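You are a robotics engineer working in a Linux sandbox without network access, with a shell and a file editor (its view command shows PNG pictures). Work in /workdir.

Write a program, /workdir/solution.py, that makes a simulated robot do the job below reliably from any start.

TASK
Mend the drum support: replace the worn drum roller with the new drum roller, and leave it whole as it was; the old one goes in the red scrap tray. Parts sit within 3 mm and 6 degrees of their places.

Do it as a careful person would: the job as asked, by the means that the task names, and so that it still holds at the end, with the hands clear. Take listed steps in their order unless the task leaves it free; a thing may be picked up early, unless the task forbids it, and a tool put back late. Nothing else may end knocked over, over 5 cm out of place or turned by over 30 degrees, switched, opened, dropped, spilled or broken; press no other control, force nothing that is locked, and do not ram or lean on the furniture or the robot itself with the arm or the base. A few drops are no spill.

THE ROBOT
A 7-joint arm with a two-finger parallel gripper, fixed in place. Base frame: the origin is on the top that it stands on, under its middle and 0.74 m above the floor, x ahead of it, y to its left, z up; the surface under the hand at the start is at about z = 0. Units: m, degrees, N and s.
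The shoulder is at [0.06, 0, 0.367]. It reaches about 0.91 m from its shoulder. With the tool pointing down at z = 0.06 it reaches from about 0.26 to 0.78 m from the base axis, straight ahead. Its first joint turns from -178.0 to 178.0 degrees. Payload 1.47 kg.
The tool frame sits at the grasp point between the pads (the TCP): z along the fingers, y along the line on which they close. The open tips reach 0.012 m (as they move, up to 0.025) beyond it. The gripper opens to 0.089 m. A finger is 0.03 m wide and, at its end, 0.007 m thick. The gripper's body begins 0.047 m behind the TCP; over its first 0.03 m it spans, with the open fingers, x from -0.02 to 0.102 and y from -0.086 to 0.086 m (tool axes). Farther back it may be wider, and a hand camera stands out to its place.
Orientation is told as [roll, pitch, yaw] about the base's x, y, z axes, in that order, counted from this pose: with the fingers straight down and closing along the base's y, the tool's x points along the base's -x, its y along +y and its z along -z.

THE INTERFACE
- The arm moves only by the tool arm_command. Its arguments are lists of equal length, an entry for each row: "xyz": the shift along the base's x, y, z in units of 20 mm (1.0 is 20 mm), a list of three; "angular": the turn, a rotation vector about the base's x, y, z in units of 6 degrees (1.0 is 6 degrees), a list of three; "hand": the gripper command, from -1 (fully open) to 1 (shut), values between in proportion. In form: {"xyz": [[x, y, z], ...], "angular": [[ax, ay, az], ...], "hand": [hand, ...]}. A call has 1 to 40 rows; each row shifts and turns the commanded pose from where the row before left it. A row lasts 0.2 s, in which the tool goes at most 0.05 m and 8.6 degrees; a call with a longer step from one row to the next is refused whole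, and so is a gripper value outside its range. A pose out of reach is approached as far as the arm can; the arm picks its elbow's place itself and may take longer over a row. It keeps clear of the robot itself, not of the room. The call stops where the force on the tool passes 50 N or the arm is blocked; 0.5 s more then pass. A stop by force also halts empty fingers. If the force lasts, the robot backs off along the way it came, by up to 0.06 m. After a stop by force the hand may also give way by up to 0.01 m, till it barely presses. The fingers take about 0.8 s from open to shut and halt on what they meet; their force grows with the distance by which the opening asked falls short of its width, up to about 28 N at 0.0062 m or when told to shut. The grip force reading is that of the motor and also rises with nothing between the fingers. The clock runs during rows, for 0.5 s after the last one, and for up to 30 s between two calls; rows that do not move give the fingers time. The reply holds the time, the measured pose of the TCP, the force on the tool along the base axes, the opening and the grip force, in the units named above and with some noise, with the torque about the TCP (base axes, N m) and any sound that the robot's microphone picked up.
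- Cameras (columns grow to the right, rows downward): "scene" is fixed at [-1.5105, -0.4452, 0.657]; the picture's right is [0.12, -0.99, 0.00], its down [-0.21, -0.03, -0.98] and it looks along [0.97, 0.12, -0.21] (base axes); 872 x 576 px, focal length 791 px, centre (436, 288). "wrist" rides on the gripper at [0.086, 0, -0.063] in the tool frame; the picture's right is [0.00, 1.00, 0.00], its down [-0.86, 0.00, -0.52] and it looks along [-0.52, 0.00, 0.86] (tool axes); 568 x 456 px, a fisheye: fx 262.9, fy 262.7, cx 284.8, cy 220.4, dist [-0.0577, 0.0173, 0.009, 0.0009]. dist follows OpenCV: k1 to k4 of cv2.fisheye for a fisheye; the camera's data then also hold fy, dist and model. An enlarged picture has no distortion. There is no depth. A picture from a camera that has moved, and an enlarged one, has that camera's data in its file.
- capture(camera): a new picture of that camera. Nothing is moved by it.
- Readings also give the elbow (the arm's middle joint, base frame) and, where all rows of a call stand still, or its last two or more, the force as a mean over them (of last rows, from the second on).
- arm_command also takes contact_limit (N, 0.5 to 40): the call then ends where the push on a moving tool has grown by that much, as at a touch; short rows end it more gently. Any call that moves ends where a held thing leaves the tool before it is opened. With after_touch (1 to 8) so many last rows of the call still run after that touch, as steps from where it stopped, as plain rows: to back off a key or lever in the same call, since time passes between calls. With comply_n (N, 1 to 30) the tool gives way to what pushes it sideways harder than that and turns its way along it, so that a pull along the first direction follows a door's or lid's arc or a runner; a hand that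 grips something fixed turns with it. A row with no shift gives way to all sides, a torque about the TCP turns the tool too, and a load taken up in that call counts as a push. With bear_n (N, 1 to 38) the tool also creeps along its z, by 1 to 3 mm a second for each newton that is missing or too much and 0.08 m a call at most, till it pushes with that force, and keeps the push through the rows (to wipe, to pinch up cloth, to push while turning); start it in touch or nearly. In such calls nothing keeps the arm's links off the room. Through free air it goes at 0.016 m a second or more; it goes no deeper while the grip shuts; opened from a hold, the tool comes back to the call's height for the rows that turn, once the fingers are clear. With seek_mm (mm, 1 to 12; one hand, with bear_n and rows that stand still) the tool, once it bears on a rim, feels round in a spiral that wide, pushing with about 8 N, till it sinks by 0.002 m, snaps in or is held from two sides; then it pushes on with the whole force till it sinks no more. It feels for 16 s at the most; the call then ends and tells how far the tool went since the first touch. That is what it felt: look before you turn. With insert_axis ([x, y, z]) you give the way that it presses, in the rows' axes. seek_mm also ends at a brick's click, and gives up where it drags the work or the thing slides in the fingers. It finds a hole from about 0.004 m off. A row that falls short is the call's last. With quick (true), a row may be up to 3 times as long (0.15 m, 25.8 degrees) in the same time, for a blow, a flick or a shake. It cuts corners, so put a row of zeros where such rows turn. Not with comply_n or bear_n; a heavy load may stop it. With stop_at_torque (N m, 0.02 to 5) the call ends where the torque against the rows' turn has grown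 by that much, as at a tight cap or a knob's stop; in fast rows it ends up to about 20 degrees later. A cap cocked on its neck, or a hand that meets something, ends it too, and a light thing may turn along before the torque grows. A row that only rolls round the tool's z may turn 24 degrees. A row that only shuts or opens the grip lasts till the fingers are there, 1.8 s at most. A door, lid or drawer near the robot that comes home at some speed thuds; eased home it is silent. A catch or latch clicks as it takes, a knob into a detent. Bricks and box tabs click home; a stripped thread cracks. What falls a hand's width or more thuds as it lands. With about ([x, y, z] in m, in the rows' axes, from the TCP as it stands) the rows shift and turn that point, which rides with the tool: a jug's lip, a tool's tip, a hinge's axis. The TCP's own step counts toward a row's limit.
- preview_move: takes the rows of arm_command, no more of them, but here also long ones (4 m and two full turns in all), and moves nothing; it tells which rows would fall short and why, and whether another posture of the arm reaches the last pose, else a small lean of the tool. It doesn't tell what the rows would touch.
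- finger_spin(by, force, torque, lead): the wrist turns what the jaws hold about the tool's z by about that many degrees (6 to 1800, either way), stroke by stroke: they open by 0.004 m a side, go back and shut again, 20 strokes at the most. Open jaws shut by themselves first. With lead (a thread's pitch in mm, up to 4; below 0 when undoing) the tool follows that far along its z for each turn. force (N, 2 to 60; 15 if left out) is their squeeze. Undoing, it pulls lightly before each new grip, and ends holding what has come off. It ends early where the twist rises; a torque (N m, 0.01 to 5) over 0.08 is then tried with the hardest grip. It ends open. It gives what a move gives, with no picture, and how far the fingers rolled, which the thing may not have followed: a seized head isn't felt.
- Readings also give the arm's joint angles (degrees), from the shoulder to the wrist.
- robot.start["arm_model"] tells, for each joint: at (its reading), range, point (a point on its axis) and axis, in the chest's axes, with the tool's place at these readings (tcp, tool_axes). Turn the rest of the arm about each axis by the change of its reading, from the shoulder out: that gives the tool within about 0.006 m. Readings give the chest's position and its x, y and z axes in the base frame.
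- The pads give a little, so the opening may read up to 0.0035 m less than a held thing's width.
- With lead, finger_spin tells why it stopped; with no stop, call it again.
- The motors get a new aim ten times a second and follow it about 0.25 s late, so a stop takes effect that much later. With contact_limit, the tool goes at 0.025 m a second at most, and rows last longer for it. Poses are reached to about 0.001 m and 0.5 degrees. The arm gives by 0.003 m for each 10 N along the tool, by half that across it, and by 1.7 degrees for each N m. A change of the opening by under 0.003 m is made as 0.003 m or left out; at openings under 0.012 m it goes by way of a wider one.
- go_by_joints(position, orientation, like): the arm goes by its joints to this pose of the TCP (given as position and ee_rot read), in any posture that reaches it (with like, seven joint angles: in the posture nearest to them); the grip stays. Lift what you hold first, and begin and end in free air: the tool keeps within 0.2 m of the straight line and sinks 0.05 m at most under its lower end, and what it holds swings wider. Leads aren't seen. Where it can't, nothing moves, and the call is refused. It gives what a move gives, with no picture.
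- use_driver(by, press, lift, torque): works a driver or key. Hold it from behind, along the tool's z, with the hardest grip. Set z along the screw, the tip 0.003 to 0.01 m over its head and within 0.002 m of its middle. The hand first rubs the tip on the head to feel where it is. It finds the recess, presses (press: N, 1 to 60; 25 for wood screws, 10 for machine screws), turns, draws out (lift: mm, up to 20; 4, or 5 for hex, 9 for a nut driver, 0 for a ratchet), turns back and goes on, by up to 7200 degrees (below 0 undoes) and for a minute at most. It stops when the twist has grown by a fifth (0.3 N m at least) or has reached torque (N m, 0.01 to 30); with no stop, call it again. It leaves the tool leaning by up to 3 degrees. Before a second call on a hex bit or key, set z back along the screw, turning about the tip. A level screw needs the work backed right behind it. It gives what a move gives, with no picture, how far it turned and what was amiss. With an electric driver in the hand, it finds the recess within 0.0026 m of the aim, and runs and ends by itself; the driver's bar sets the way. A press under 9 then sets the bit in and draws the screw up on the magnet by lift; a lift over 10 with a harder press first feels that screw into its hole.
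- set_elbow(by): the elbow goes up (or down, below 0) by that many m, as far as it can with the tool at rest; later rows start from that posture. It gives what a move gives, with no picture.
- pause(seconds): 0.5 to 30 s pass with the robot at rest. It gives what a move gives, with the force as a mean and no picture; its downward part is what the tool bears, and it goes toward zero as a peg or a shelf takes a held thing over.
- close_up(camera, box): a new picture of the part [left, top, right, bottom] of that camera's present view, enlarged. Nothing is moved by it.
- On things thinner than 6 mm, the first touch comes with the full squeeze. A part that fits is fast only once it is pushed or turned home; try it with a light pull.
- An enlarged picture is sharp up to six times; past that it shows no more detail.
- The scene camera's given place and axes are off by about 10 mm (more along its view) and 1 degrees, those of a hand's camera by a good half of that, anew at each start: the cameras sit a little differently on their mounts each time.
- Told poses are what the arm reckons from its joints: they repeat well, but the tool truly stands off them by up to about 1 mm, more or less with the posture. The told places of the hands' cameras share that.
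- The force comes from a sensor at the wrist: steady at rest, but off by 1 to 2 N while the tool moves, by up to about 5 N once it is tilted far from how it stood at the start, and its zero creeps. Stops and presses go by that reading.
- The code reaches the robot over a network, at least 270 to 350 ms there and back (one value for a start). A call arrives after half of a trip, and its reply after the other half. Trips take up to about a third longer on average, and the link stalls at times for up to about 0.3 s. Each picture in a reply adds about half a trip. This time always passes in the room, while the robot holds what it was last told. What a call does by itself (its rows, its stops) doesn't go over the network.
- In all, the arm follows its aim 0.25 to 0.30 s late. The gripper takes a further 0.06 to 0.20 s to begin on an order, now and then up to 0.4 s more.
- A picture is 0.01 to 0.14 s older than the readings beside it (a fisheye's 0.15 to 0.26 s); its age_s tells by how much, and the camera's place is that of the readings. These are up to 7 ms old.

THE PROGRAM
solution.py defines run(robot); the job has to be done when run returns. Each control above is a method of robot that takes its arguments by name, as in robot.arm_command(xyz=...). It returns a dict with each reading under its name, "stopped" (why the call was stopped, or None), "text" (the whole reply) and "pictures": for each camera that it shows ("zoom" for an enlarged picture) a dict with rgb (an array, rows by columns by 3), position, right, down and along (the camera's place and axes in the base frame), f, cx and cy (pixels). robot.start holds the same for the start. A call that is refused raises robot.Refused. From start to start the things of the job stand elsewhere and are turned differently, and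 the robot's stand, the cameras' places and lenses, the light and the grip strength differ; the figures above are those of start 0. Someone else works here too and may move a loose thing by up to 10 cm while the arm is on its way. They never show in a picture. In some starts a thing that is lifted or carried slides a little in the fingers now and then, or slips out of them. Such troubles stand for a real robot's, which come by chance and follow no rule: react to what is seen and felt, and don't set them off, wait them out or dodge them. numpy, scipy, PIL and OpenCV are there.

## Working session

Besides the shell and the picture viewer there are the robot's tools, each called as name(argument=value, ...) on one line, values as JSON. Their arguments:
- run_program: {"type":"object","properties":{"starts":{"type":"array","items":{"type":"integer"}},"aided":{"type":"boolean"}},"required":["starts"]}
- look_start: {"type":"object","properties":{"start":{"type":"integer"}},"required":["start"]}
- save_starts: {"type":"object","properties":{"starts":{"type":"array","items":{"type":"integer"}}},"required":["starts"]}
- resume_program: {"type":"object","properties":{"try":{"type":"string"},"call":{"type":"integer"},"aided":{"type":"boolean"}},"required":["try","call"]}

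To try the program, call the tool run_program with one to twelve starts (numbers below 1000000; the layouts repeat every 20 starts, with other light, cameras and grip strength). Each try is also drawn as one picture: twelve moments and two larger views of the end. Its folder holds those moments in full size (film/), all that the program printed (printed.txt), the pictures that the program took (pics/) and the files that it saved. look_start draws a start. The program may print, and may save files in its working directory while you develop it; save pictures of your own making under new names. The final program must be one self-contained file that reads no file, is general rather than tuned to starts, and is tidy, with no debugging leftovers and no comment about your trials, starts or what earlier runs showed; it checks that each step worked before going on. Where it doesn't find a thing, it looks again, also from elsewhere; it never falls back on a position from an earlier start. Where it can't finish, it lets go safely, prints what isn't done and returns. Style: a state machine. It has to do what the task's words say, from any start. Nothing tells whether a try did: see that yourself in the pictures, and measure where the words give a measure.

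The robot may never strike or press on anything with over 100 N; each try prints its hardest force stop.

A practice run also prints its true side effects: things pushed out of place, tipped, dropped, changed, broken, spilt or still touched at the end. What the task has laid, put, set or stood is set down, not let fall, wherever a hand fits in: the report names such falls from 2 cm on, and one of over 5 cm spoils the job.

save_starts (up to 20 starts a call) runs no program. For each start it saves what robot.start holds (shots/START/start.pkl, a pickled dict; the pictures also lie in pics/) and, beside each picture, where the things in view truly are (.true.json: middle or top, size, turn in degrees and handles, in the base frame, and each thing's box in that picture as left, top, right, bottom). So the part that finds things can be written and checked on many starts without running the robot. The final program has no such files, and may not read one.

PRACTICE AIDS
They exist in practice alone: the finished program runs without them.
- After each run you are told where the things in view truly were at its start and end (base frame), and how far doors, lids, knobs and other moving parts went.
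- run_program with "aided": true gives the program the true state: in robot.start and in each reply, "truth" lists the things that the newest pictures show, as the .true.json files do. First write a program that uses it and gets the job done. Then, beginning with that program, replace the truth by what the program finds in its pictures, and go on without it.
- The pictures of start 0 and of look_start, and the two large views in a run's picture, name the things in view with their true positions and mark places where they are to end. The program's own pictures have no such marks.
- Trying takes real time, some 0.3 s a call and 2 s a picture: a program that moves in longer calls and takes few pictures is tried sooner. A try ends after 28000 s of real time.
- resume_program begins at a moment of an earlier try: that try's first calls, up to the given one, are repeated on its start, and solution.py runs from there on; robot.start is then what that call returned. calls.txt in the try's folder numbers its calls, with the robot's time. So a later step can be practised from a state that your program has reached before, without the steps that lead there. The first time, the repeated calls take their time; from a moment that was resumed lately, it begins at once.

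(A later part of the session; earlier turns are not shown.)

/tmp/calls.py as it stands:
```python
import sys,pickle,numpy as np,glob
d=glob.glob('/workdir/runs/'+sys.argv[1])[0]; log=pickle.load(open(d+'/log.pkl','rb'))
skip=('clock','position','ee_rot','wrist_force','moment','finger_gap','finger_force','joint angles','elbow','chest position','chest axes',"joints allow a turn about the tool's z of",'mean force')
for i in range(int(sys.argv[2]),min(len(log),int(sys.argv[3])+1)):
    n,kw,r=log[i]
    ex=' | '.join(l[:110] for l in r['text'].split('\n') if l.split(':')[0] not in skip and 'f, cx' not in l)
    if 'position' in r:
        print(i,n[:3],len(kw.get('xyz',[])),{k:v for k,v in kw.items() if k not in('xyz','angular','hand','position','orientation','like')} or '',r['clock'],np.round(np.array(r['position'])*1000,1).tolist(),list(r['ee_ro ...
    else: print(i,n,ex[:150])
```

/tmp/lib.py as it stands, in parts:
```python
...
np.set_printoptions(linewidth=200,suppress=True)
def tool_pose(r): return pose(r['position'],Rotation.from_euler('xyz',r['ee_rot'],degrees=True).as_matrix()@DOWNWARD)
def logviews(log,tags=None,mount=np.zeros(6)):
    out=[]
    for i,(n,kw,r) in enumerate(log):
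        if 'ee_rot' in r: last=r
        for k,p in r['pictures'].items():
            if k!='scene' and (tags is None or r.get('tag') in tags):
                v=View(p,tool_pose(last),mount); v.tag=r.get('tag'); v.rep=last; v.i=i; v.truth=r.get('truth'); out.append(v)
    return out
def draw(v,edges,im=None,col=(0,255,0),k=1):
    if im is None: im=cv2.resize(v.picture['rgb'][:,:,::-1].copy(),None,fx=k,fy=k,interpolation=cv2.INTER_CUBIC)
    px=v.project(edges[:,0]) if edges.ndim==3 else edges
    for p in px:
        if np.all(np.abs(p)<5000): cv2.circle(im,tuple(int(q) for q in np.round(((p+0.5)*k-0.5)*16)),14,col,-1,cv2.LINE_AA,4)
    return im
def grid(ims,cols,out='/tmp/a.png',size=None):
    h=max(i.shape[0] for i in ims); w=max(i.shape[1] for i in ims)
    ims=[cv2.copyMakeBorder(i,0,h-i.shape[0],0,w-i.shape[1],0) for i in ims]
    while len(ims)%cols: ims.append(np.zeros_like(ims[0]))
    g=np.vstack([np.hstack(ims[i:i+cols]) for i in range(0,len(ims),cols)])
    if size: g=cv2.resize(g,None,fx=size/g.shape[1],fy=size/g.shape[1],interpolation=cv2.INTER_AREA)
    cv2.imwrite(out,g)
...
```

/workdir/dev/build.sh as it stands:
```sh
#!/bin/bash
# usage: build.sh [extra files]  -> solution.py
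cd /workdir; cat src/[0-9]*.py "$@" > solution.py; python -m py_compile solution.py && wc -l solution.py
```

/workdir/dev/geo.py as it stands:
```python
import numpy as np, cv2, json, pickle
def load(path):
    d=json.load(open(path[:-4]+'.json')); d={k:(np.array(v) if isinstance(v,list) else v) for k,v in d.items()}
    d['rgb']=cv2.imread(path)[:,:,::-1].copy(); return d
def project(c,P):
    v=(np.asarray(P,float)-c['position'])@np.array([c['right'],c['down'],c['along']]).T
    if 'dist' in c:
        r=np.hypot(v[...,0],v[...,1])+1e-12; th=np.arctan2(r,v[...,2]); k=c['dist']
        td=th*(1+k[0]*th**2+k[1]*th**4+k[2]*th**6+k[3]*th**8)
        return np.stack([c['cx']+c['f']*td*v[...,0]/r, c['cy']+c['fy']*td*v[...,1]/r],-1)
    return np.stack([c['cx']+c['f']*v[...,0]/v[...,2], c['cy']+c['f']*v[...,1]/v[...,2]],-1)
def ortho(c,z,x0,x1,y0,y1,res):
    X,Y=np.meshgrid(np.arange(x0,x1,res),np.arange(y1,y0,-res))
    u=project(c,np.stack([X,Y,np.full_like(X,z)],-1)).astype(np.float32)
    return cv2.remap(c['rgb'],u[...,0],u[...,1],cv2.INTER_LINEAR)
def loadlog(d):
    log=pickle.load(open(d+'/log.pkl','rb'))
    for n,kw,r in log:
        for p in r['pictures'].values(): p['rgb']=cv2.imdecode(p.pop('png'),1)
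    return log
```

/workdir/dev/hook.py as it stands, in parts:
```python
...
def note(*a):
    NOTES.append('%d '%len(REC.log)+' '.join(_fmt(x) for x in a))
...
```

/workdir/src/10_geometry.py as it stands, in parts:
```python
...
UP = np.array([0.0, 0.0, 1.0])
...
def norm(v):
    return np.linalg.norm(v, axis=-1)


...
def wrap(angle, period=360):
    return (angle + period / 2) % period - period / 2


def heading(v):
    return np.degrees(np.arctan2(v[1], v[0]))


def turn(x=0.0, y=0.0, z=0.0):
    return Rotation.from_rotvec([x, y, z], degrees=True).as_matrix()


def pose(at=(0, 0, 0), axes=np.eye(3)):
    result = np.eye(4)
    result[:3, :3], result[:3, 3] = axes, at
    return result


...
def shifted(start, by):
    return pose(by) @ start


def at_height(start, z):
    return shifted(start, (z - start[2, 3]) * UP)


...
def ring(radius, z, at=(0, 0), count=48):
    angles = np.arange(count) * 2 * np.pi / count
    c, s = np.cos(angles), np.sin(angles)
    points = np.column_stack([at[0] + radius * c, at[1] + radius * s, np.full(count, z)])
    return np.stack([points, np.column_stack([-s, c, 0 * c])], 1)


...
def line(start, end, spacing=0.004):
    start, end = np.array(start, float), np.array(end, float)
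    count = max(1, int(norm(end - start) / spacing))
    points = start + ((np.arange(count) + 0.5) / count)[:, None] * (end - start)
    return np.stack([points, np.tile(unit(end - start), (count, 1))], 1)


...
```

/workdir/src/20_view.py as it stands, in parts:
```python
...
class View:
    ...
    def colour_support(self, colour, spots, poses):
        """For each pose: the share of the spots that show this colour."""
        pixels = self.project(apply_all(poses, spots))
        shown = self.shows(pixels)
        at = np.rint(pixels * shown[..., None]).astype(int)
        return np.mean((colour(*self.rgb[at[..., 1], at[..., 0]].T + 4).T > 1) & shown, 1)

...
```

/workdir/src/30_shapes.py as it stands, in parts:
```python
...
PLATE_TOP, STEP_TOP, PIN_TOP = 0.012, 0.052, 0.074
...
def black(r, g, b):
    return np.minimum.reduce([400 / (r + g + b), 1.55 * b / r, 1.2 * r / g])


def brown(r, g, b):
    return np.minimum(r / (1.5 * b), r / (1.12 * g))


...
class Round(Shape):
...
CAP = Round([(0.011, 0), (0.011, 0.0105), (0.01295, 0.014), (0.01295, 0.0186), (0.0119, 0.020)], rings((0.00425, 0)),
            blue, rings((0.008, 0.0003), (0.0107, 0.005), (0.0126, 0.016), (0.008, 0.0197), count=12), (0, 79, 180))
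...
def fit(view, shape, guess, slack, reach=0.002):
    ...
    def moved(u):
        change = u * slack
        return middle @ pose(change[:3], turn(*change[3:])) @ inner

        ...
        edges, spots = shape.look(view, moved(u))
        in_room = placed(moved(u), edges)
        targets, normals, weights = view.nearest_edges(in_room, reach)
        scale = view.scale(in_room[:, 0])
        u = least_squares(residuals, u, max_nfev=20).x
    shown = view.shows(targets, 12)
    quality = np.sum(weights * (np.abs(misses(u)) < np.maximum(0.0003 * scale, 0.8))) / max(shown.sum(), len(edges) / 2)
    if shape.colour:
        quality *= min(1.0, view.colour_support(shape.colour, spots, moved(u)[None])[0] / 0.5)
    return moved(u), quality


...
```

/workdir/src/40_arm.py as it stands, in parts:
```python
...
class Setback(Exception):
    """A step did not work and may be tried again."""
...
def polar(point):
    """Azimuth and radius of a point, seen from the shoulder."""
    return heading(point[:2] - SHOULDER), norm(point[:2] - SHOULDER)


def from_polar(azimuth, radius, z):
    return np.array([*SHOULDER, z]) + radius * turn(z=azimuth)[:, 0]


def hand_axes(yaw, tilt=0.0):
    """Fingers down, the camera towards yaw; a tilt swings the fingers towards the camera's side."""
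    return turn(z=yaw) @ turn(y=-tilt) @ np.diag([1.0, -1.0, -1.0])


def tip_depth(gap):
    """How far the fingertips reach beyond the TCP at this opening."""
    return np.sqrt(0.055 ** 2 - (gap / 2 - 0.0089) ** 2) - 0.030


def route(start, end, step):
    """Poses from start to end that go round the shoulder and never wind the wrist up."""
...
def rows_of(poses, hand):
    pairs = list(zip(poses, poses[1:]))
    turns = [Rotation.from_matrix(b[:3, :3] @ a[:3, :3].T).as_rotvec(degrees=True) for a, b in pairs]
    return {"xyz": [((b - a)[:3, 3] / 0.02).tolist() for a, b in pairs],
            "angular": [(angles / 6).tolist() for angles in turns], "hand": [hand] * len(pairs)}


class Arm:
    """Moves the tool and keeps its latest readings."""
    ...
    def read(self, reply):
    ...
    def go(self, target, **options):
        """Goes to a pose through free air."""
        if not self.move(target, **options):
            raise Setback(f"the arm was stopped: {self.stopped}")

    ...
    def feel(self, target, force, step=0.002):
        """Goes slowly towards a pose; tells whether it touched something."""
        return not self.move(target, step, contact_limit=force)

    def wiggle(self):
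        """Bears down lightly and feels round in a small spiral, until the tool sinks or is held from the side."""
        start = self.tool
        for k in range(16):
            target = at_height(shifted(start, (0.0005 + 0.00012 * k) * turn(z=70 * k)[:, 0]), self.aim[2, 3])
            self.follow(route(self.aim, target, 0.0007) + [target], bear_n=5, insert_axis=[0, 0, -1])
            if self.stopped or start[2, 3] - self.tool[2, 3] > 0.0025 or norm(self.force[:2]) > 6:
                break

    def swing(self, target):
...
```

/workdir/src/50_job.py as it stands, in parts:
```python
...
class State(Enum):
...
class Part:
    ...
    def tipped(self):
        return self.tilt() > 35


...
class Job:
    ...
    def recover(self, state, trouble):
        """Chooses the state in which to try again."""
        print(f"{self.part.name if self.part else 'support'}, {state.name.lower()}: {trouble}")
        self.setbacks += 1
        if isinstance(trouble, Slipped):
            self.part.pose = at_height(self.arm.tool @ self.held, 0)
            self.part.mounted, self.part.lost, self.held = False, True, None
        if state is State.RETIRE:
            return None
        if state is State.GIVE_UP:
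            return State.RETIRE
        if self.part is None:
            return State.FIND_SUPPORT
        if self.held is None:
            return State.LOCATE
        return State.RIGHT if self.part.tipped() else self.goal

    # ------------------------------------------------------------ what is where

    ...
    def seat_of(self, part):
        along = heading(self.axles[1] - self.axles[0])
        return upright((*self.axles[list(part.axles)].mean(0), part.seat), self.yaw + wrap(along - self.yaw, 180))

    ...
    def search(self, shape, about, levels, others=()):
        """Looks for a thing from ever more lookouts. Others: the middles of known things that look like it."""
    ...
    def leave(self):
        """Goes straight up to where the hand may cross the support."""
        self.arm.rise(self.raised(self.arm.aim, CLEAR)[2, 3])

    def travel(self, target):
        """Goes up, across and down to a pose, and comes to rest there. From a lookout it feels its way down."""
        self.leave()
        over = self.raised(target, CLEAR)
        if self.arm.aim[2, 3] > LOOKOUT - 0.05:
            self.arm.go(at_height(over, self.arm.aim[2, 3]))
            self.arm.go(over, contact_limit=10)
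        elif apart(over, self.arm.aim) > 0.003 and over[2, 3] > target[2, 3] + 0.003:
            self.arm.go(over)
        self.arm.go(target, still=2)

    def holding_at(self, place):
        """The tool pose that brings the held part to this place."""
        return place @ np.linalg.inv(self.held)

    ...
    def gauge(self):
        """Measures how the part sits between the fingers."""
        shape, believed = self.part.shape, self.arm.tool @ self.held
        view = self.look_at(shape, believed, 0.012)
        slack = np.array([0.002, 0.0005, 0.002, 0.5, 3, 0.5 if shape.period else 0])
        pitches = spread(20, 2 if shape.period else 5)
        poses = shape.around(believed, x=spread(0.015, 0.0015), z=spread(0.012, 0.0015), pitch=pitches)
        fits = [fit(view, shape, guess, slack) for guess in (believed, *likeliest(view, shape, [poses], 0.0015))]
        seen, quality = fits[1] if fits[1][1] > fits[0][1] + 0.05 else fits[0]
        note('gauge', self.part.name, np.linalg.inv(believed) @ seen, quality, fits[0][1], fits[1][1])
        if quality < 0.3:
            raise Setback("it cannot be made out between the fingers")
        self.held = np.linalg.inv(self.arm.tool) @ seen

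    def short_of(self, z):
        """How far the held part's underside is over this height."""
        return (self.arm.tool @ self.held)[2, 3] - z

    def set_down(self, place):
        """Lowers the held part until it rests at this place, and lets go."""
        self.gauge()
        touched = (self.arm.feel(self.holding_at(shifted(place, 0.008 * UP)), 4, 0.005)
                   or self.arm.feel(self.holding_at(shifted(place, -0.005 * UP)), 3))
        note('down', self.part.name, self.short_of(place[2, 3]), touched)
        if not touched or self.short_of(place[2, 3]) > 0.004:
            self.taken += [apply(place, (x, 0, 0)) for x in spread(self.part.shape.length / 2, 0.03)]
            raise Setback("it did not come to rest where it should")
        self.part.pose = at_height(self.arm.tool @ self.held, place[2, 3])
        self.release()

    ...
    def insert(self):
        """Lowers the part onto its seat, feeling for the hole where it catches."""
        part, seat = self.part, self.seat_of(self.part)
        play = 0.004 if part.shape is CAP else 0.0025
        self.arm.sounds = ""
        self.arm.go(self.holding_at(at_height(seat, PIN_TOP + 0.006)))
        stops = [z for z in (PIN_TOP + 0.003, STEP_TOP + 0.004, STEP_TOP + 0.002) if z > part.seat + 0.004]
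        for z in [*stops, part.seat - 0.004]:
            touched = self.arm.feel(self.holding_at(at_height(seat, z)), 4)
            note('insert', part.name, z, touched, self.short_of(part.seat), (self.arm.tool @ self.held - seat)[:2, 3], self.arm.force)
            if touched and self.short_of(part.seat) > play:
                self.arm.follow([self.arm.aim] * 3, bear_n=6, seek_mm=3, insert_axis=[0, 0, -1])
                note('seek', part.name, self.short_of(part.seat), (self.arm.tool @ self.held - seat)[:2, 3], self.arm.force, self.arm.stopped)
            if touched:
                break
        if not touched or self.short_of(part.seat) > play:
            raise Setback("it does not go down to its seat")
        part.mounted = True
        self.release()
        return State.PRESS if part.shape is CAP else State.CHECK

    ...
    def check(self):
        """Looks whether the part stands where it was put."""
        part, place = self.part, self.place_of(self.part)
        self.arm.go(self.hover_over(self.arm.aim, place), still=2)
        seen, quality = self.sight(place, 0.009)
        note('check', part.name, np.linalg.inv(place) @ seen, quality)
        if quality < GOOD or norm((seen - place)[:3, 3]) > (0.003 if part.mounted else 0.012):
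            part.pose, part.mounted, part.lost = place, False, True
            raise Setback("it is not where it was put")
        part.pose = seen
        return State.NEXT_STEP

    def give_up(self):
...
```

```bash
cd /workdir && python - <<'E'
def sub(path,old,new):
    s=open(path).read(); assert s.count(old)==1,(old,s.count(old)); open(path,'w').write(s.replace(old,new))
J='src/50_job.py'; A='src/40_arm.py'; S='src/30_shapes.py'
sub(S,'''    return np.minimum.reduce([400 / (r + g + b), 1.55 * b / r, 1.2 * r / g])''','''    return np.minimum.reduce([400 / (r + g + b), 1.27 * (b + 50) / (r + 50), 1.2 * r / g])''')
sub(S,'''    return np.minimum(r / (1.5 * b), r / (1.12 * g))''','''    return np.minimum((r + 50) / (1.27 * (b + 50)), r / (1.12 * g))''')
sub(S,'''        quality *= min(1.0, view.colour_support(shape.colour, spots, moved(u)[None])[0] / 0.5)''','''        quality *= np.interp(view.colour_support(shape.colour, spots, moved(u)[None])[0], (0.1, 0.35), (0, 1))''')
sub(A,'''        """Bears down lightly and feels round in a small spiral, until the tool sinks or is held from the side."""''','''        """Bears down lightly and feels round in a small spiral; tells whether the tool sank."""''')
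sub(A,'''            if self.stopped or start[2, 3] - self.tool[2, 3] > 0.0025 or norm(self.force[:2]) > 6:
                break
''','''            if start[2, 3] - self.tool[2, 3] > 0.0025:
                return True
            if self.stopped or norm(self.force[:2]) > 6:
                break
        return False
''')
s=open(J).read()
a=s.index('        part, seat = self.part, self.seat_of(self.part)\n        play'); b=s.index('        part.mounted = True\n')
s=s[:a]+'''        part, seat = self.part, self.seat_of(self.part)
        play = 0.006 if part.shape is CAP else 0.0025  # a cap only has to be well on its pin
        self.arm.sounds = ""
        self.arm.go(self.holding_at(at_height(seat, PIN_TOP + 0.006)))
        stops = [z for z in (PIN_TOP + 0.003, STEP_TOP + 0.004, STEP_TOP + 0.002) if z > part.seat + 0.004]
        touched = any(self.arm.feel(self.holding_at(at_height(seat, z)), 4) for z in [*stops, part.seat - 0.004])
        note('insert', part.name, touched, self.short_of(part.seat), (self.arm.tool @ self.held - seat)[:2, 3], self.arm.force)
        while touched and self.short_of(part.seat) > play and self.arm.wiggle():
            note('wiggle', part.name, self.short_of(part.seat), (self.arm.tool @ self.held - seat)[:2, 3], self.arm.force)
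            touched = self.arm.feel(shifted(self.arm.aim, -(self.short_of(part.seat) + 0.004) * UP), 3)
        if not touched or self.short_of(part.seat) > play:
            raise Setback("it does not go down to its seat")
'''+s[b:]
open(J,'w').write(s)
sub(J,'''        if quality < 0.3:
            raise Setback("it cannot be made out between the fingers")
        self.held = np.linalg.inv(self.arm.tool) @ seen
''','''        if quality > 0.3:
            self.held = np.linalg.inv(self.arm.tool) @ seen
''')
sub(J,'''        """Measures how the part sits between the fingers."""''','''        """Measures how the part sits between the fingers, if it can be made out there."""''')
sub(J,'''        return State.RIGHT if self.part.tipped() else self.goal

    # ------------------------------------------------------------ what is where''','''        if state is State.INSERT:  # put it down and take a new grip
            return State.PARK
        return self.carrying_state() if state is State.LIFT else state

    def carrying_state(self):
        return State.RIGHT if self.part.tipped() else self.goal

    # ------------------------------------------------------------ what is where''')
sub(J,'''        self.leave()
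        return State.RIGHT if self.part.tipped() else self.goal
''','''        self.leave()
        return self.carrying_state()
''')
sub(J,'''        part.pose = seen
        return State.NEXT_STEP
''','''        part.pose = seen
        return State.LOCATE if self.goal is State.ALIGN and not part.mounted else State.NEXT_STEP
''')
sub(J,'self.short_of(place[2, 3]) > 0.004:','self.short_of(place[2, 3]) > 0.005:')
E
for r in 33 36 37 38 39; do echo == $r; grep -B2 -A5 '!!' runs/016_start$r/notes.txt | cut -c1-140 | sed 's/np.float64//g' | head -22; done; grep -h -e "^[0-9]* first" -e "second" -e " tray " runs/016_start33/notes.txt runs/016_start39/notes.txt| cut -c1-100
```

```text
== 33
276 insert cap of the roller's axle 0.0585 True 0.001485 [0.0002, 0.0002] [-0.2, -0.8, 1.2]
281 press cap of the roller's axle 27 snap [0.5, 0.0, 0.2]
282 !! The roller is replaced.
== 36
164 grip keeper bar (0, (0.0), (0.0)) 0.007301
167 locate keeper bar [-19.9, -0.1, -1.4] [0.9, -0.2, -0.7] 0.3291
167 !! keeper bar, locate: it is not where it was expected
172 first 0.028 [0.5532, -0.0246, 0.0024] 1.293 0.9127
174 second 0.028 [0.5536, -0.024, 0.0038] 0.4388 0.9683 -0.001485
175 grip keeper bar (0, (0.0), (0.0)) 0.02789
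179 locate keeper bar [0.2, -0.8, 0.3] [0.0, 0.0, -0.1] 0.8492
182 grasp keeper bar 0.028 [-0.1, -0.5, -0.2]
--
237 insert cap of the roller's axle 0.0585 True 0.0009642 [0.0005, -0.0001] [0.1, 0.2, 0.3]
242 press cap of the roller's axle 27 snap [0.2, -0.6, 0.2]
243 !! The roller is replaced.
== 37
125 grasp new roller 0.0576 [0.6, -0.5, 2.0]
126 tug new roller [0.3, 0.1, -0.7] 2
128 !! new roller, align: it slipped out of the fingers
133 first 0.058 [0.5115, -0.1038, 0.0217] 0.07255 0.8567
135 second 0.058 [0.5114, -0.1042, 0.0224] 0.9263 0.9611 0.01025
136 grip new roller ((-36.556017030371024), (8.0), (0.005866666666666666)) 1.6
140 locate new roller [-0.2, 1.1, 0.2] [-0.0, -0.0, 0.0] 0.9739
143 grasp new roller 0.0572 [0.3, -0.4, 0.6]
--
184 grip keeper bar (0, (0.0), (0.0)) 0.003652
187 locate keeper bar [-18.3, 6.0, -2.9] [-7.3, 0.7, -0.0] 0.3679
187 !! keeper bar, locate: it is not where it was expected
192 first 0.028 [0.431, 0.128, 0.0048] 0.9624 0.9921
194 second 0.028 [0.4312, 0.1274, 0.0041] 3.337 0.9921 -0.002351
195 grip keeper bar (0, (0.0), (0.0)) 0.003129
199 locate keeper bar [0.2, 0.8, 0.6] [-0.0, -0.0, 0.0] 0.8175
202 grasp keeper bar 0.028 [0.1, -0.1, 0.3]
--
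258 seek cap of the roller's axle 0.001018 [0.0005, -0.0004] [-0.5, 0.2, 2.0] stopped in row 2: it sank and bears again, or is held from two
263 press cap of the roller's axle 27 snap [-1.4, 0.3, 2.6]
264 !! The roller is replaced.
== 38
188 grip cap of the pulley's axle ((-0.2097458740167535), (0.0), (0.0)) 0
191 locate cap of the pulley's axle [13.7, 1.9, -1.0] [0.0, 0.0, 0.0] 0
191 !! cap of the pulley's axle, locate: it is not where it was expected
196 first 0.0259 [0.4627, -0.1178, 0.0203] 1.472 0.971
198 second 0.0259 [0.4635, -0.117, 0.0106] 4.676 1 -0.0002705
199 grip cap of the pulley's axle ((10.558183301617111), (0.0), (0.0)) 0
203 locate cap of the pulley's axle [1.4, 1.2, 1.3] [4.6, 0.9, -6.7] 0.9789
206 grasp cap of the pulley's axle 0.0256 [-0.2, 0.0, 1.0]
--
239 seek cap of the roller's axle 0.001258 [-0.0008, -0.0001] [0.2, -0.1, 1.3] stopped in row 2: it sank and bears again, or is held from tw
244 press cap of the roller's axle 27 snap [-1.0, 0.5, 2.6]
245 !! The roller is replaced.
== 39
266 seek cap of the roller's axle 0.002026 [0.0001, 0.0008] [-0.6, 0.1, 2.0] stopped in row 2: it sank and bears again, or is held from two 
271 press cap of the roller's axle 27 snap [-0.1, 0.2, 0.9]
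272 !! The roller is replaced.
89 first 0.14 [0.6513, 0.2639, 0.0178] 0.3461 0.8397
91 second 0.14 [0.6513, 0.2641, 0.0162] 0.2495 0.8654 0.0009131
103 tray 0 [0.6, -2.0, -1.9] [0.0, 0.0, -0.0] 0.6656
115 first 0.058 [0.0097, 0.2356, 0.0155] 0.3861 0.7563
117 second 0.058 [0.0099, 0.2362, 0.0165] 0.292 0.7785 0.004407
89 first 0.14 [0.7071, 0.2649, 0.0179] 0.05042 0.8462
91 second 0.14 [0.7128, 0.269, 0.0095] 0.1399 0.8462 -0.005656
103 tray 0 [2.1, -5.3, -1.6] [0.0, 0.0, -0.0] 0.6433
105 tray 0 [-4.2, 0.0, 0.0] [0.0, 0.0, -0.0] 0.6818
117 first 0.058 [0.1203, 0.2336, 0.0154] 0.05072 0.9437
119 second 0.058 [0.1203, 0.2336, 0.0157] 0.331 0.9547 0.003632
```

```bash
cd /workdir && grep -h -e "grip new" -e "grip worn" runs/01[456]*/notes.txt | sed 's/np.float64//g' | awk '{print}' | cut -c1-110 | awk '$NF>0.01'; python /tmp/calls.py 016_start33 116 160 | grep preview | cut -c1-170 | head -8;  python /tmp/calls.py 016_start39 118 160 | grep preview | cut -c1-170 | head -8; python /tmp/calls.py 016_start33 160 175 j | cut -c1-200
```

```text
119 grip new roller ((89.4822333617224), (0.0), (0.0)) 0.3
193 grip new roller ((80.5583140653073), (8.0), -0.009) 12.29
249 grip worn roller ((-2.496755830814344), (0.0), (0.0)) 2.051
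257 grip worn roller ((-2.496755830814344), (0.0), (0.0)) 5.837
264 grip worn roller ((21.503244169185656), (-10.0), -0.009) 5.369
272 grip worn roller ((57.503244169185656), (0.0), -0.009) 7.387
280 grip worn roller ((81.50324416918565), (0.0), (0.0)) 8.501
288 grip worn roller ((-62.496755830814344), (0.0), (0.0)) 7.791
295 grip worn roller ((21.503244169185656), (8.0), (0.005866666666666666)) 8.496
119 grip new roller ((90.47926478225975), (0.0), (0.0)) 0.3
168 grip new roller ((89.3706986927745), (0.0), 0.009) 2.55
120 grip new roller ((88.1657506523024), (0.0), (0.0)) 0.3
136 grip new roller ((-36.556017030371024), (8.0), (0.005866666666666666)) 1.6
157 grip new roller ((75.46965757916266), (0.0), 0.009) 2.25
119 grip new roller ((89.84314149571306), (0.0), (0.0)) 0.3
117 preview_move would fall short: row 1, 2, 3, 4, 5 (row 1: the arm would meet the robot's body; short by 0.014 m and 0.0 degr
118 preview_move would fall short: row 5 (row 5: the arm would meet the robot's body; short by 0.014 m and 0.0 degrees; no clea
119 preview_move would fall short: row 1, 2, 3, 4, 5 (row 1: the arm would meet the robot's body; short by 0.023 m and 1.0 degr
120 preview_move would fall short: row 2, 3, 4, 5 (row 2: the arm would meet the robot's body; short by 0.014 m and 1.0 degrees
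121 preview_move would fall short: row 2, 3, 4, 5 (row 2: the arm would meet the robot's body; short by 0.016 m and 2.0 degrees
122 preview_move would fall short: row 2, 3, 4, 5 (row 2: the arm would meet the robot's body; short by 0.02 m and 3.0 degrees;
123 preview_move would fall short: row 2, 3, 4, 5, 6 (row 2: the arm would meet the robot's body; short by 0.016 m and 3.0 degr
124 preview_move would fall short: row 3, 4, 5 (row 3: the arm would meet the robot's body; short by 0.024 m and 0.0 degrees; n
119 preview_move would fall short: row 5 (row 5: the arm would meet the robot's body; short by 0.02 m and 0.0 degrees; no clear
120 preview_move would fall short: row 5 (row 5: the arm would meet the robot's body; short by 0.02 m and 0.0 degrees; no clear
121 preview_move would fall short: row 5 (row 5: the arm would meet the robot's body; short by 0.02 m and 0.0 degrees; no clear
122 preview_move would fall short: row 5 (row 5: the arm would meet the robot's body; short by 0.025 m and 0.0 degrees; no clea
123 preview_move would fall short: row 2, 3, 4, 5, 6 (row 2: the arm would meet the robot's body; short by 0.016 m and 3.0 degr
124 preview_move would fall short: row 1, 2, 3, 4, 5 (row 1: the arm would meet the robot's body; short by 0.013 m and 1.0 degr
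125 preview_move would fall short: row 3, 4, 5, 6 (row 3: the arm would meet the robot's body; short by 0.016 m and 3.0 degrees
126 preview_move would fall short: row 5 (row 5: the arm would meet the robot's body; short by 0.022 m and 0.0 degrees; no clea
160 preview_move would fall short: row 5, 6, 7, 8 (row 5: the arm would meet the robot's body; short by 0.016 m and 7.0 degrees
161 preview_move would fall short: row 5, 6, 7, 8, 9 (row 5: the arm would meet the robot's body; short by 0.015 m and 7.0 degr
162 preview_move would fall short: row 3, 4, 5, 6 (row 3: the arm would meet the robot's body; short by 0.014 m and 3.0 degrees
163 preview_move would fall short: row 3, 4, 5, 6 (row 3: the arm would meet the robot's body; short by 0.015 m and 3.0 degrees
164 preview_move would fall short: row 3, 4, 5, 6, 7 (row 3: the arm would meet the robot's body; short by 0.025 m and 6.0 degr
165 preview_move would fall short: row 1, 2, 3, 4, 5 (row 1: the arm would meet the robot's body; short by 0.007 m and 1.0 degr
166 preview_move would fall short: row 3, 4, 5, 6, 7 (row 3: the arm would meet the robot's body; short by 0.016 m and 4.0 degr
167 preview_move every row is in reach
168 arm 2  209.5 [9.3, 245.6, 330.0] [0.1, 0.0, -89.7] F [-0.1, -0.1, -0.1] gap 0.0733 0.1 [57, -57, 34, 152, 28, 81, -18] 
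169 arm 7 {'contact_limit': 10} 219.6 [10.5, 244.6, 107.3] [0.0, 0.2, -90.1] F [-0.2, -0.1, 0.1] gap 0.0733 0.0 [64, -11, 46, 172, 27, 17, -6] 
170 arm 4  221.9 [10.0, 245.2, 58.2] [-0.1, -0.1, -90.2] F [-0.2, -0.1, 0.1] gap 0.0733 0.1 [92, 10, 2, 170, -25, 0, 29] 
171 close_up 
172 arm 1  223.5 [10.3, 244.4, 57.2] [-0.1, -0.1, -89.7] F [0.0, 0.1, 0.2] gap 0.0733 0.1 [93, 10, 1, 170, -25, 0, 29] 
173 arm 5 {'contact_limit': 6} 225.4 [10.4, 244.1, 37.6] [-0.1, -0.2, -90.1] F [0.0, 0.2, 0.2] gap 0.0733 0.1 [102, 17, -8, 169, -26, -6, 30] 
174 arm 1  227.4 [10.4, 243.7, 37.7] [0.2, -0.1, -90.1] F [0.0, -0.2, -0.1] gap 0.0581 25.9 [104, 17, -9, 169, -25, -6, 30] 
175 arm 3  228.9 [10.1, 243.8, 53.3] [0.2, -0.1, -90.1] F [-0.1, 0.0, -0.7] gap 0.0581 25.5 [98, 11, -3, 170, -26, -1, 30] 
```

```bash
cd /workdir && python - <<'E'
exec(open('/tmp/lib.py').read())
log=pickle.load(open('runs/016_start33/log.pkl','rb'))
last=None
for i,(n,kw,r) in enumerate(log[:168]):
    if 'position' in r: last=tool_pose(r)
    if n=='preview_move' and i>116:
        p=last.copy()
        for d,a in zip(kw['xyz'],kw['angular']): p[:3,3]+=np.array(d)*0.02; p[:3,:3]=turn(*np.array(a)*6)@p[:3,:3]
        yaw=heading(p[:,1])+90; az,rad=polar(p[:3,3])
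        tilt=np.degrees(np.arcsin(p[2,0]))
        t=r['text']; print(i,len(kw['xyz']),'swing %4.0f tilt %3.0f r %.3f'%(wrap(yaw-az),tilt,rad),t[17:].replace("the arm would meet the robot's body",'body')[:125])
E
```

```text
117 5 swing    0 tilt   0 r 0.241  row 1, 2, 3, 4, 5 (row 1: body; short by 0.014 m and 0.0 degrees; no clear posture reaches the last pose from here; it does 
118 5 swing  -12 tilt   0 r 0.241  row 5 (row 5: body; short by 0.014 m and 0.0 degrees; no clear posture reaches the last pose from here; it does with the too
119 5 swing   12 tilt   0 r 0.241  row 1, 2, 3, 4, 5 (row 1: body; short by 0.023 m and 1.0 degrees; no clear posture reaches the last pose from here; it does 
120 5 swing  -24 tilt   0 r 0.241  row 2, 3, 4, 5 (row 2: body; short by 0.014 m and 1.0 degrees; no clear posture reaches the last pose from here; it does wit
121 5 swing   24 tilt   0 r 0.241  row 2, 3, 4, 5 (row 2: body; short by 0.016 m and 2.0 degrees; no clear posture reaches the last pose from here)
122 5 swing  -36 tilt   0 r 0.241  row 2, 3, 4, 5 (row 2: body; short by 0.02 m and 3.0 degrees; no clear posture reaches the last pose from here; it does with
123 6 swing   36 tilt   0 r 0.241  row 2, 3, 4, 5, 6 (row 2: body; short by 0.016 m and 3.0 degrees; no clear posture reaches the last pose from here)
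124 5 swing    0 tilt   8 r 0.244  row 3, 4, 5 (row 3: body; short by 0.024 m and 0.0 degrees; no clear posture reaches the last pose from here; it does with t
125 6 swing  -48 tilt   0 r 0.241  row 3, 4, 5, 6 (row 3: body; short by 0.015 m and 3.0 degrees; no clear posture reaches the last pose from here)
126 6 swing   48 tilt   0 r 0.241  row 3, 4, 5, 6 (row 3: body; short by 0.019 m and 4.0 degrees; no clear posture reaches the last pose from here)
127 5 swing    0 tilt -10 r 0.238  row 1, 2, 3, 4, 5 (row 1: body; short by 0.011 m and 1.0 degrees; no clear posture reaches the last pose from here; it does 
128 5 swing  -12 tilt   8 r 0.244  row 5 (row 5: body; short by 0.02 m and 0.0 degrees; no clear posture reaches the last pose from here; it does with the tool
129 5 swing   12 tilt   8 r 0.244  row 1, 2, 3, 4, 5 (row 1: body; short by 0.02 m and 1.0 degrees; no clear posture reaches the last pose from here)
130 7 swing  -60 tilt   0 r 0.241  row 3, 4, 5, 6, 7 (row 3: body; short by 0.015 m and 4.0 degrees; no clear posture reaches the last pose from here)
131 7 swing   60 tilt   0 r 0.241  row 3, 4, 5, 6, 7 (row 3: body; short by 0.015 m and 4.0 degrees; no clear posture reaches the last pose from here)
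132 5 swing  -12 tilt -10 r 0.238  row 1, 2, 3, 4, 5 (row 1: body; short by 0.008 m and 1.0 degrees; another posture of the arm reaches the last pose)
133 5 swing   12 tilt -10 r 0.238  row 1, 2, 3, 4, 5 (row 1: body; short by 0.011 m and 1.0 degrees; no clear posture reaches the last pose from here; it does 
134 5 swing  -24 tilt   8 r 0.244  row 3, 4, 5 (row 3: body; short by 0.022 m and 0.0 degrees; no clear posture reaches the last pose from here; it does with t
135 5 swing   24 tilt   8 r 0.244  row 2, 3, 4, 5 (row 2: body; short by 0.015 m and 2.0 degrees; no clear posture reaches the last pose from here)
136 5 swing    0 tilt -10 r 0.236  row 1, 2, 3, 4, 5 (row 1: body; short by 0.011 m and 1.0 degrees; no clear posture reaches the last pose from here; it does 
137 5 swing    0 tilt   8 r 0.247  row 3, 4, 5 (row 3: body; short by 0.007 m and 0.0 degrees; no clear posture reaches the last pose from here; it does with t
138 7 swing  -72 tilt   0 r 0.241  row 4, 5, 6, 7 (row 4: body; short by 0.021 m and 7.0 degrees; no clear posture reaches the last pose from here)
139 7 swing   72 tilt   0 r 0.241  row 4, 5, 6, 7 (row 4: body; short by 0.019 m and 6.0 degrees; no clear posture reaches the last pose from here)
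140 5 swing  -24 tilt -10 r 0.238  row 2, 3, 4, 5 (row 2: body; short by 0.01 m and 1.0 degrees; no clear posture reaches the last pose from here; it does with
141 5 swing   24 tilt -10 r 0.238  row 2, 3, 4, 5 (row 2: body; short by 0.013 m and 2.0 degrees; no clear posture reaches the last pose from here)
142 5 swing  -36 tilt   8 r 0.244  row 2, 3, 4, 5 (row 2: body; short by 0.02 m and 3.0 degrees; no clear posture reaches the last pose from here)
143 6 swing   36 tilt   8 r 0.244  row 2, 3, 4, 5, 6 (row 2: body; short by 0.015 m and 3.0 degrees; no clear posture reaches the last pose from here)
144 5 swing  -12 tilt -10 r 0.236  row 1, 2, 3, 4, 5 (row 1: body; short by 0.01 m and 1.0 degrees; another posture of the arm reaches the last pose)
145 5 swing   12 tilt -10 r 0.236  row 1, 2, 3, 4, 5 (row 1: body; short by 0.013 m and 1.0 degrees; no clear posture reaches the last pose from here)
146 5 swing  -12 tilt   8 r 0.247  row 5 (row 5: body; short by 0.017 m and 0.0 degrees; no clear posture reaches the last pose from here; it does with the too
147 5 swing   12 tilt   8 r 0.247  row 1, 2, 3, 4, 5 (row 1: body; short by 0.014 m and 1.0 degrees; no clear posture reaches the last pose from here; it does 
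148 8 swing  -84 tilt  -0 r 0.241  row 4, 5, 6, 7, 8 (row 4: body; short by 0.015 m and 6.0 degrees; no clear posture reaches the last pose from here)
149 8 swing   84 tilt   0 r 0.241  row 5, 6, 7, 8 (row 5: body; short by 0.015 m and 6.0 degrees; no clear posture reaches the last pose from here)
150 5 swing  -36 tilt -10 r 0.239  row 2, 3, 4, 5 (row 2: body; short by 0.011 m and 2.0 degrees; no clear posture reaches the last pose from here; it does wit
151 6 swing   36 tilt -10 r 0.239  row 2, 3, 4, 5, 6 (row 2: body; short by 0.014 m and 2.0 degrees; no clear posture reaches the last pose from here)
152 6 swing  -47 tilt   8 r 0.243  row 3, 4, 5, 6 (row 3: body; short by 0.019 m and 4.0 degrees; no clear posture reaches the last pose from here)
153 6 swing   47 tilt   8 r 0.243  row 3, 4, 5, 6 (row 3: body; short by 0.015 m and 3.0 degrees; no clear posture reaches the last pose from here)
154 5 swing    0 tilt   0 r 0.250  row 5 (row 5: body; short by 0.009 m and 0.0 degrees; no clear posture reaches the last pose from here; it does with the too
155 5 swing    0 tilt   0 r 0.232  row 1, 2, 3, 4, 5 (row 1: body; short by 0.016 m and 0.0 degrees; no clear posture reaches the last pose from here; it does 
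156 5 swing  -25 tilt -10 r 0.237  row 2, 3, 4, 5 (row 2: body; short by 0.011 m and 1.0 degrees; no clear posture reaches the last pose from here; it does wit
157 5 swing   25 tilt -10 r 0.237  row 2, 3, 4, 5 (row 2: body; short by 0.014 m and 2.0 degrees; no clear posture reaches the last pose from here)
158 5 swing  -23 tilt   8 r 0.247  row 4, 5 (row 4: body; short by 0.023 m and 0.0 degrees; no clear posture reaches the last pose from here; it does with the 
159 5 swing   23 tilt   8 r 0.247  row 2, 3, 4, 5 (row 2: body; short by 0.015 m and 2.0 degrees; no clear posture reaches the last pose from here)
160 8 swing  -96 tilt   0 r 0.241  row 5, 6, 7, 8 (row 5: body; short by 0.016 m and 7.0 degrees; no clear posture reaches the last pose from here)
161 9 swing   96 tilt   0 r 0.241  row 5, 6, 7, 8, 9 (row 5: body; short by 0.015 m and 7.0 degrees; no clear posture reaches the last pose from here)
162 6 swing  -49 tilt -10 r 0.239  row 3, 4, 5, 6 (row 3: body; short by 0.014 m and 3.0 degrees; no clear posture reaches the last pose from here)
163 6 swing   49 tilt -10 r 0.239  row 3, 4, 5, 6 (row 3: body; short by 0.015 m and 3.0 degrees; no clear posture reaches the last pose from here)
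164 7 swing  -59 tilt   8 r 0.243  row 3, 4, 5, 6, 7 (row 3: body; short by 0.025 m and 6.0 degrees; no clear posture reaches the last pose from here)
165 5 swing    0 tilt -20 r 0.238  row 1, 2, 3, 4, 5 (row 1: body; short by 0.007 m and 1.0 degrees; another posture of the arm reaches the last pose)
166 7 swing   59 tilt   8 r 0.243  row 3, 4, 5, 6, 7 (row 3: body; short by 0.016 m and 4.0 degrees; no clear posture reaches the last pose from here)
167 5 swing  -12 tilt   0 r 0.250 each
```

```bash
cd /workdir && python - <<'E'
import pickle
log=pickle.load(open('runs/016_start33/log.pkl','rb'))
for i in (117,118,124,127,137): print(log[i][2]['text'][60:])
print(log[115][0],log[115][2]['position'],log[115][2]['ee_rot'])
E
cat > dev/exp_reach.py <<'E'


def run(robot):
    arm=Arm(robot); arm.hand=-0.65
    arm.go(pose(from_polar(101,0.34,0.2),hand_axes(101)))
    for r in (0.24,0.22,0.20):
        print('r',r)
        for swing in (0,-45,45,-90,90,-135,135):
            row=''
            for tilt in (-40,-30,-20,-10,0,10,20,30,40):
                axes=hand_axes(101+swing,tilt); slope=np.sin(np.radians(tilt)); aside=0.011*np.clip(tilt/15,-1,1)
                p=from_polar(101,r,0.004+0.0125+0.015*abs(slope)-aside*slope)
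                t=pose(p-axes@(-aside,0,tip_depth(0.058)),axes)
                out=shifted(t,0.08*UP); a,rr=polar(out[:3,3]); far=pose(from_polar(a,0.34,out[2,3]),axes)
                poses=route(arm.aim,far,0.1)[::3]+route(far,out,0.05)+route(out,t,0.03)[1:]
                txt=robot.preview_move(**rows_of(poses,arm.hand))['text']
                row+=' ok ' if 'every row' in txt else (' AP ' if 'another posture' in txt else ' .. ')
            print('%5d'%swing,row)
E
dev/build.sh dev/exp_reach.py
```

```text
et the robot's body; short by 0.014 m and 0.0 degrees; no clear posture reaches the last pose from here; it does with the tool turned by [-15.0, -3.0, 0.0] degrees about the base axes)
's body; short by 0.014 m and 0.0 degrees; no clear posture reaches the last pose from here; it does with the tool turned by [-11.0, -11.0, 0.0] degrees about the base axes)
 robot's body; short by 0.024 m and 0.0 degrees; no clear posture reaches the last pose from here; it does with the tool turned by [-15.0, -3.0, 0.0] degrees about the base axes)
et the robot's body; short by 0.011 m and 1.0 degrees; no clear posture reaches the last pose from here; it does with the tool turned by [-8.0, -12.0, 2.0] degrees about the base axes)
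 robot's body; short by 0.007 m and 0.0 degrees; no clear posture reaches the last pose from here; it does with the tool turned by [-15.0, -3.0, 0.0] degrees about the base axes)
arm_command [0.0112, 0.2758, 0.3295] [0.2, -0.1, -80.5]
1309 solution.py
```

resume_program(try="016_start33", call=115, aided=true)

```text
start 33: the program ran to its end; ended at 256 s after 190 calls; force stops 0; side effects: none; picture: runs/019_start33/film.png
truly, at the start (base frame, m): support bracket middle [0.376, 0.233, 0.037], turned 6.0 degrees; new drum roller middle [0.01, 0.235, 0.016], turned 0.0 degrees; idler pulley middle [0.45, 0.241, 0.028], turned 6.0 degrees; keeper bar middle [0.376, 0.233, 0.057], turned 6.0 degrees; axle cap middle [0.301, 0.225, 0.073], turned 6.0 degrees; axle cap middle [0.45, 0.241, 0.073], turned 6.0 degrees; worn drum roller middle [0.301, 0.225, 0.028], turned 6.0 degrees; red scrap tray top [0.651, 0.264, 0.004], turned -5.0 degrees; scrap tray middle [0.651, 0.264, 0.015], turned -5.0 degrees
truly, at the end (base frame, m): support bracket middle [0.375, 0.232, 0.037], turned 6.0 degrees; new drum roller middle [0.01, 0.235, 0.016], turned 0.0 degrees; idler pulley middle [0.449, 0.24, 0.028], turned 6.0 degrees; keeper bar middle [0.396, 0.04, 0.005], turned 7.0 degrees; axle spacer middle [0.388, 0.114, 0.006], turned 6.0 degrees; axle spacer middle [0.449, 0.24, 0.046], turned 8.0 degrees; axle cap middle [0.329, 0.108, 0.01], turned 6.0 degrees; axle cap middle [0.464, 0.122, 0.01], turned 6.0 degrees; worn drum roller middle [0.652, 0.265, 0.016], turned 24.0 degrees; red scrap tray top [0.652, 0.264, 0.004], turned -5.0 degrees; spares tray middle [0.06, 0.295, 0.007], turned 0.0 degrees; drum support leaflet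 middle [0.29, 0.554, 0.133], turned -3.0 degrees
r 0.24
    0  AP  AP  AP  ..  ..  ..  ..  ..  .. 
  -45  ..  ..  ..  ..  ..  ..  ..  ..  .. 
   45  ..  ..  ..  ..  ..  ..  ..  ..  .. 
  -90  ..  ..  ..  ..  ..  ..  ..  ..  .. 
   90  ..  ..  ..  ..  ..  ..  ..  ..  .. 
 -135  ..  ..  ..  ..  ..  ..  ..  ..  .. 
  135  ..  ..  ..  ..  ..  ..  ..  ..  .. 
r 0.22
    0  ..  ..  ..  ..  ..  ..  ..  ..  .. 
  -45  ..  ..  ..  ..  ..  ..  ..  ..  .. 
   45  ..  ..  ..  ..  ..  ..  ..  ..  .. 
  -90  ..  ..  ..  ..  ..  ..  ..  ..  .. 
   90  ..  ..  ..  ..  ..  ..  ..  ..  .. 
 -135  ..  ..  ..  ..  ..  ..  ..  ..  .. 
  135  ..  ..  ..  ..  ..  ..  ..  ..  .. 
r 0.2
    0  ..  ..  ..  ..  ..  ..  ..  ..  .. 
  -45  ..  ..  ..  ..  ..  ..  ..  ..  .. 
   45  ..  ..  ..  ..  ..  ..  ..  ..  .. 
  -90  ..  ..  ..  ..  ..  ..  ..  ..  .. 
   90  ..  ..  ..  ..  ..  ..  ..  ..  .. 
 -135  ..  ..  ..  ..  ..  ..  ..  ..  .. 
  135  ..  ..  ..  ..  ..  ..  ..  ..  ..
```

```bash
cd /workdir && grep -n "def wiggle" -A12 src/40_arm.py | head -16 && python - <<'E'
exec(open('/tmp/lib.py').read())
log=loadlog('runs/016_start33')
V=[v for v in logviews(log) if 108<=v.i<=118 and v.dist is not None]
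print([(v.i,np.round(v.tool[:3,3],3)) for v in V])
v=V[0]
e=np.concatenate([ring(0.2,0,(0.06,0),90),ring(0.24,0,(0.06,0),90),line((-0.3,0.15,0),(0.3,0.15,0),0.01)])
im=draw(v,e,k=1.6)
f=cv2.imread(sorted(glob.glob('runs/016_start33/film/*'))[6]); f=cv2.resize(f,None,fx=im.shape[0]/f.shape[0],fy=im.shape[0]/f.shape[0])
grid([im,f],2,size=1700)
E
```

```text
113:    def wiggle(self):
114-        """Bears down lightly and feels round in a small spiral; tells whether the tool sank."""
115-        start = self.tool
116-        for k in range(16):
117-            target = at_height(shifted(start, (0.0005 + 0.00012 * k) * turn(z=70 * k)[:, 0]), self.aim[2, 3])
118-            self.follow(route(self.aim, target, 0.0007) + [target], bear_n=5, insert_axis=[0, 0, -1])
119-            if start[2, 3] - self.tool[2, 3] > 0.0025:
120-                return True
121-            if self.stopped or norm(self.force[:2]) > 6:
122-                break
123-        return False
124-
125-    def swing(self, target):
[(113, array([0.084, 0.28 , 0.33 ]))]
```

View /tmp/a.png

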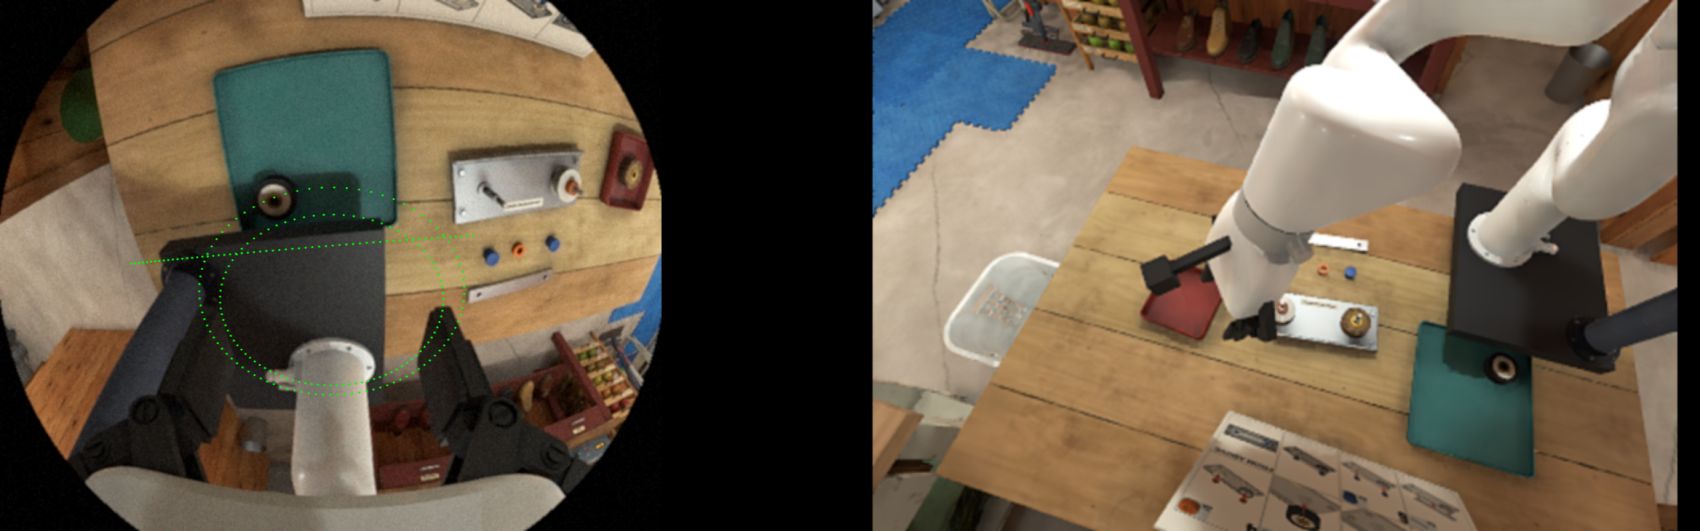

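```bash
cd /workdir && cat > dev/exp_reach.py <<'E'


def run(robot):
    import re
    arm=Arm(robot); arm.hand=-0.65
    for az in (101,90,45,0,-45,-90):
        arm.go(pose(from_polar(az,0.36,0.3),hand_axes(az)))
        s='az %4d'%az
        for tilt in (0,-15,-30):
            s+=' | t%d'%tilt
            for z in (0.035,0.06,0.09,0.12,0.16):
                rs=np.arange(0.30,0.15,-0.005)
                head=route(arm.aim,pose(from_polar(az,0.305,z),hand_axes(az,tilt)),0.05)
                poses=head+[pose(from_polar(az,r,z),hand_axes(az,tilt)) for r in rs]
                txt=robot.preview_move(**rows_of(poses,arm.hand))['text']
                m=re.search(r'row (\d+)',txt)
                s+=' %3d'%(rs[max(0,int(m[1])-len(head))]*1000) if m else '  ok'
        print(s)
E
dev/build.sh dev/exp_reach.py
```

```text
1309 solution.py
```

resume_program(try="016_start33", call=115, aided=true)

```text
start 33: the program ran to its end; ended at 234 s after 96 calls; force stops 0; side effects: none; picture: runs/020_start33/film.png
truly, at the start (base frame, m): support bracket middle [0.376, 0.233, 0.037], turned 6.0 degrees; new drum roller middle [0.01, 0.235, 0.016], turned 0.0 degrees; idler pulley middle [0.45, 0.241, 0.028], turned 6.0 degrees; keeper bar middle [0.376, 0.233, 0.057], turned 6.0 degrees; axle cap middle [0.301, 0.225, 0.073], turned 6.0 degrees; axle cap middle [0.45, 0.241, 0.073], turned 6.0 degrees; worn drum roller middle [0.301, 0.225, 0.028], turned 6.0 degrees; red scrap tray top [0.651, 0.264, 0.004], turned -5.0 degrees; scrap tray middle [0.651, 0.264, 0.015], turned -5.0 degrees
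truly, at the end (base frame, m): support bracket middle [0.375, 0.232, 0.037], turned 6.0 degrees; new drum roller middle [0.01, 0.235, 0.016], turned 0.0 degrees; idler pulley middle [0.449, 0.24, 0.028], turned 6.0 degrees; keeper bar middle [0.396, 0.04, 0.005], turned 7.0 degrees; axle spacer middle [0.388, 0.114, 0.006], turned 6.0 degrees; axle spacer middle [0.449, 0.24, 0.046], turned 8.0 degrees; axle cap middle [0.329, 0.108, 0.01], turned 6.0 degrees; axle cap middle [0.464, 0.122, 0.01], turned 6.0 degrees; worn drum roller middle [0.652, 0.265, 0.016], turned 24.0 degrees; red scrap tray top [0.652, 0.264, 0.004], turned -5.0 degrees
az  101 | t0 244 239 239 244 159 | t-15 229 234 244 229  ok | t-30 224 234 244 229  ok
az   90 | t0 234 229 224 234 159 | t-15 219 224 229 219  ok | t-30 209 224 234 214  ok
az   45 | t0 194 184 164 174 154 | t-15 179 169 169 154  ok | t-30 164 159 169 154  ok
az    0 | t0  ok  ok 164 174 159 | t-15  ok  ok  ok  ok  ok | t-30  ok  ok  ok  ok  ok
az  -45 | t0 159 154 159 169 154 | t-15  ok 154 159  ok  ok | t-30  ok  ok 159  ok  ok
az  -90 | t0  ok  ok 169 194 194 | t-15  ok  ok  ok  ok  ok | t-30  ok  ok  ok  ok  ok
```

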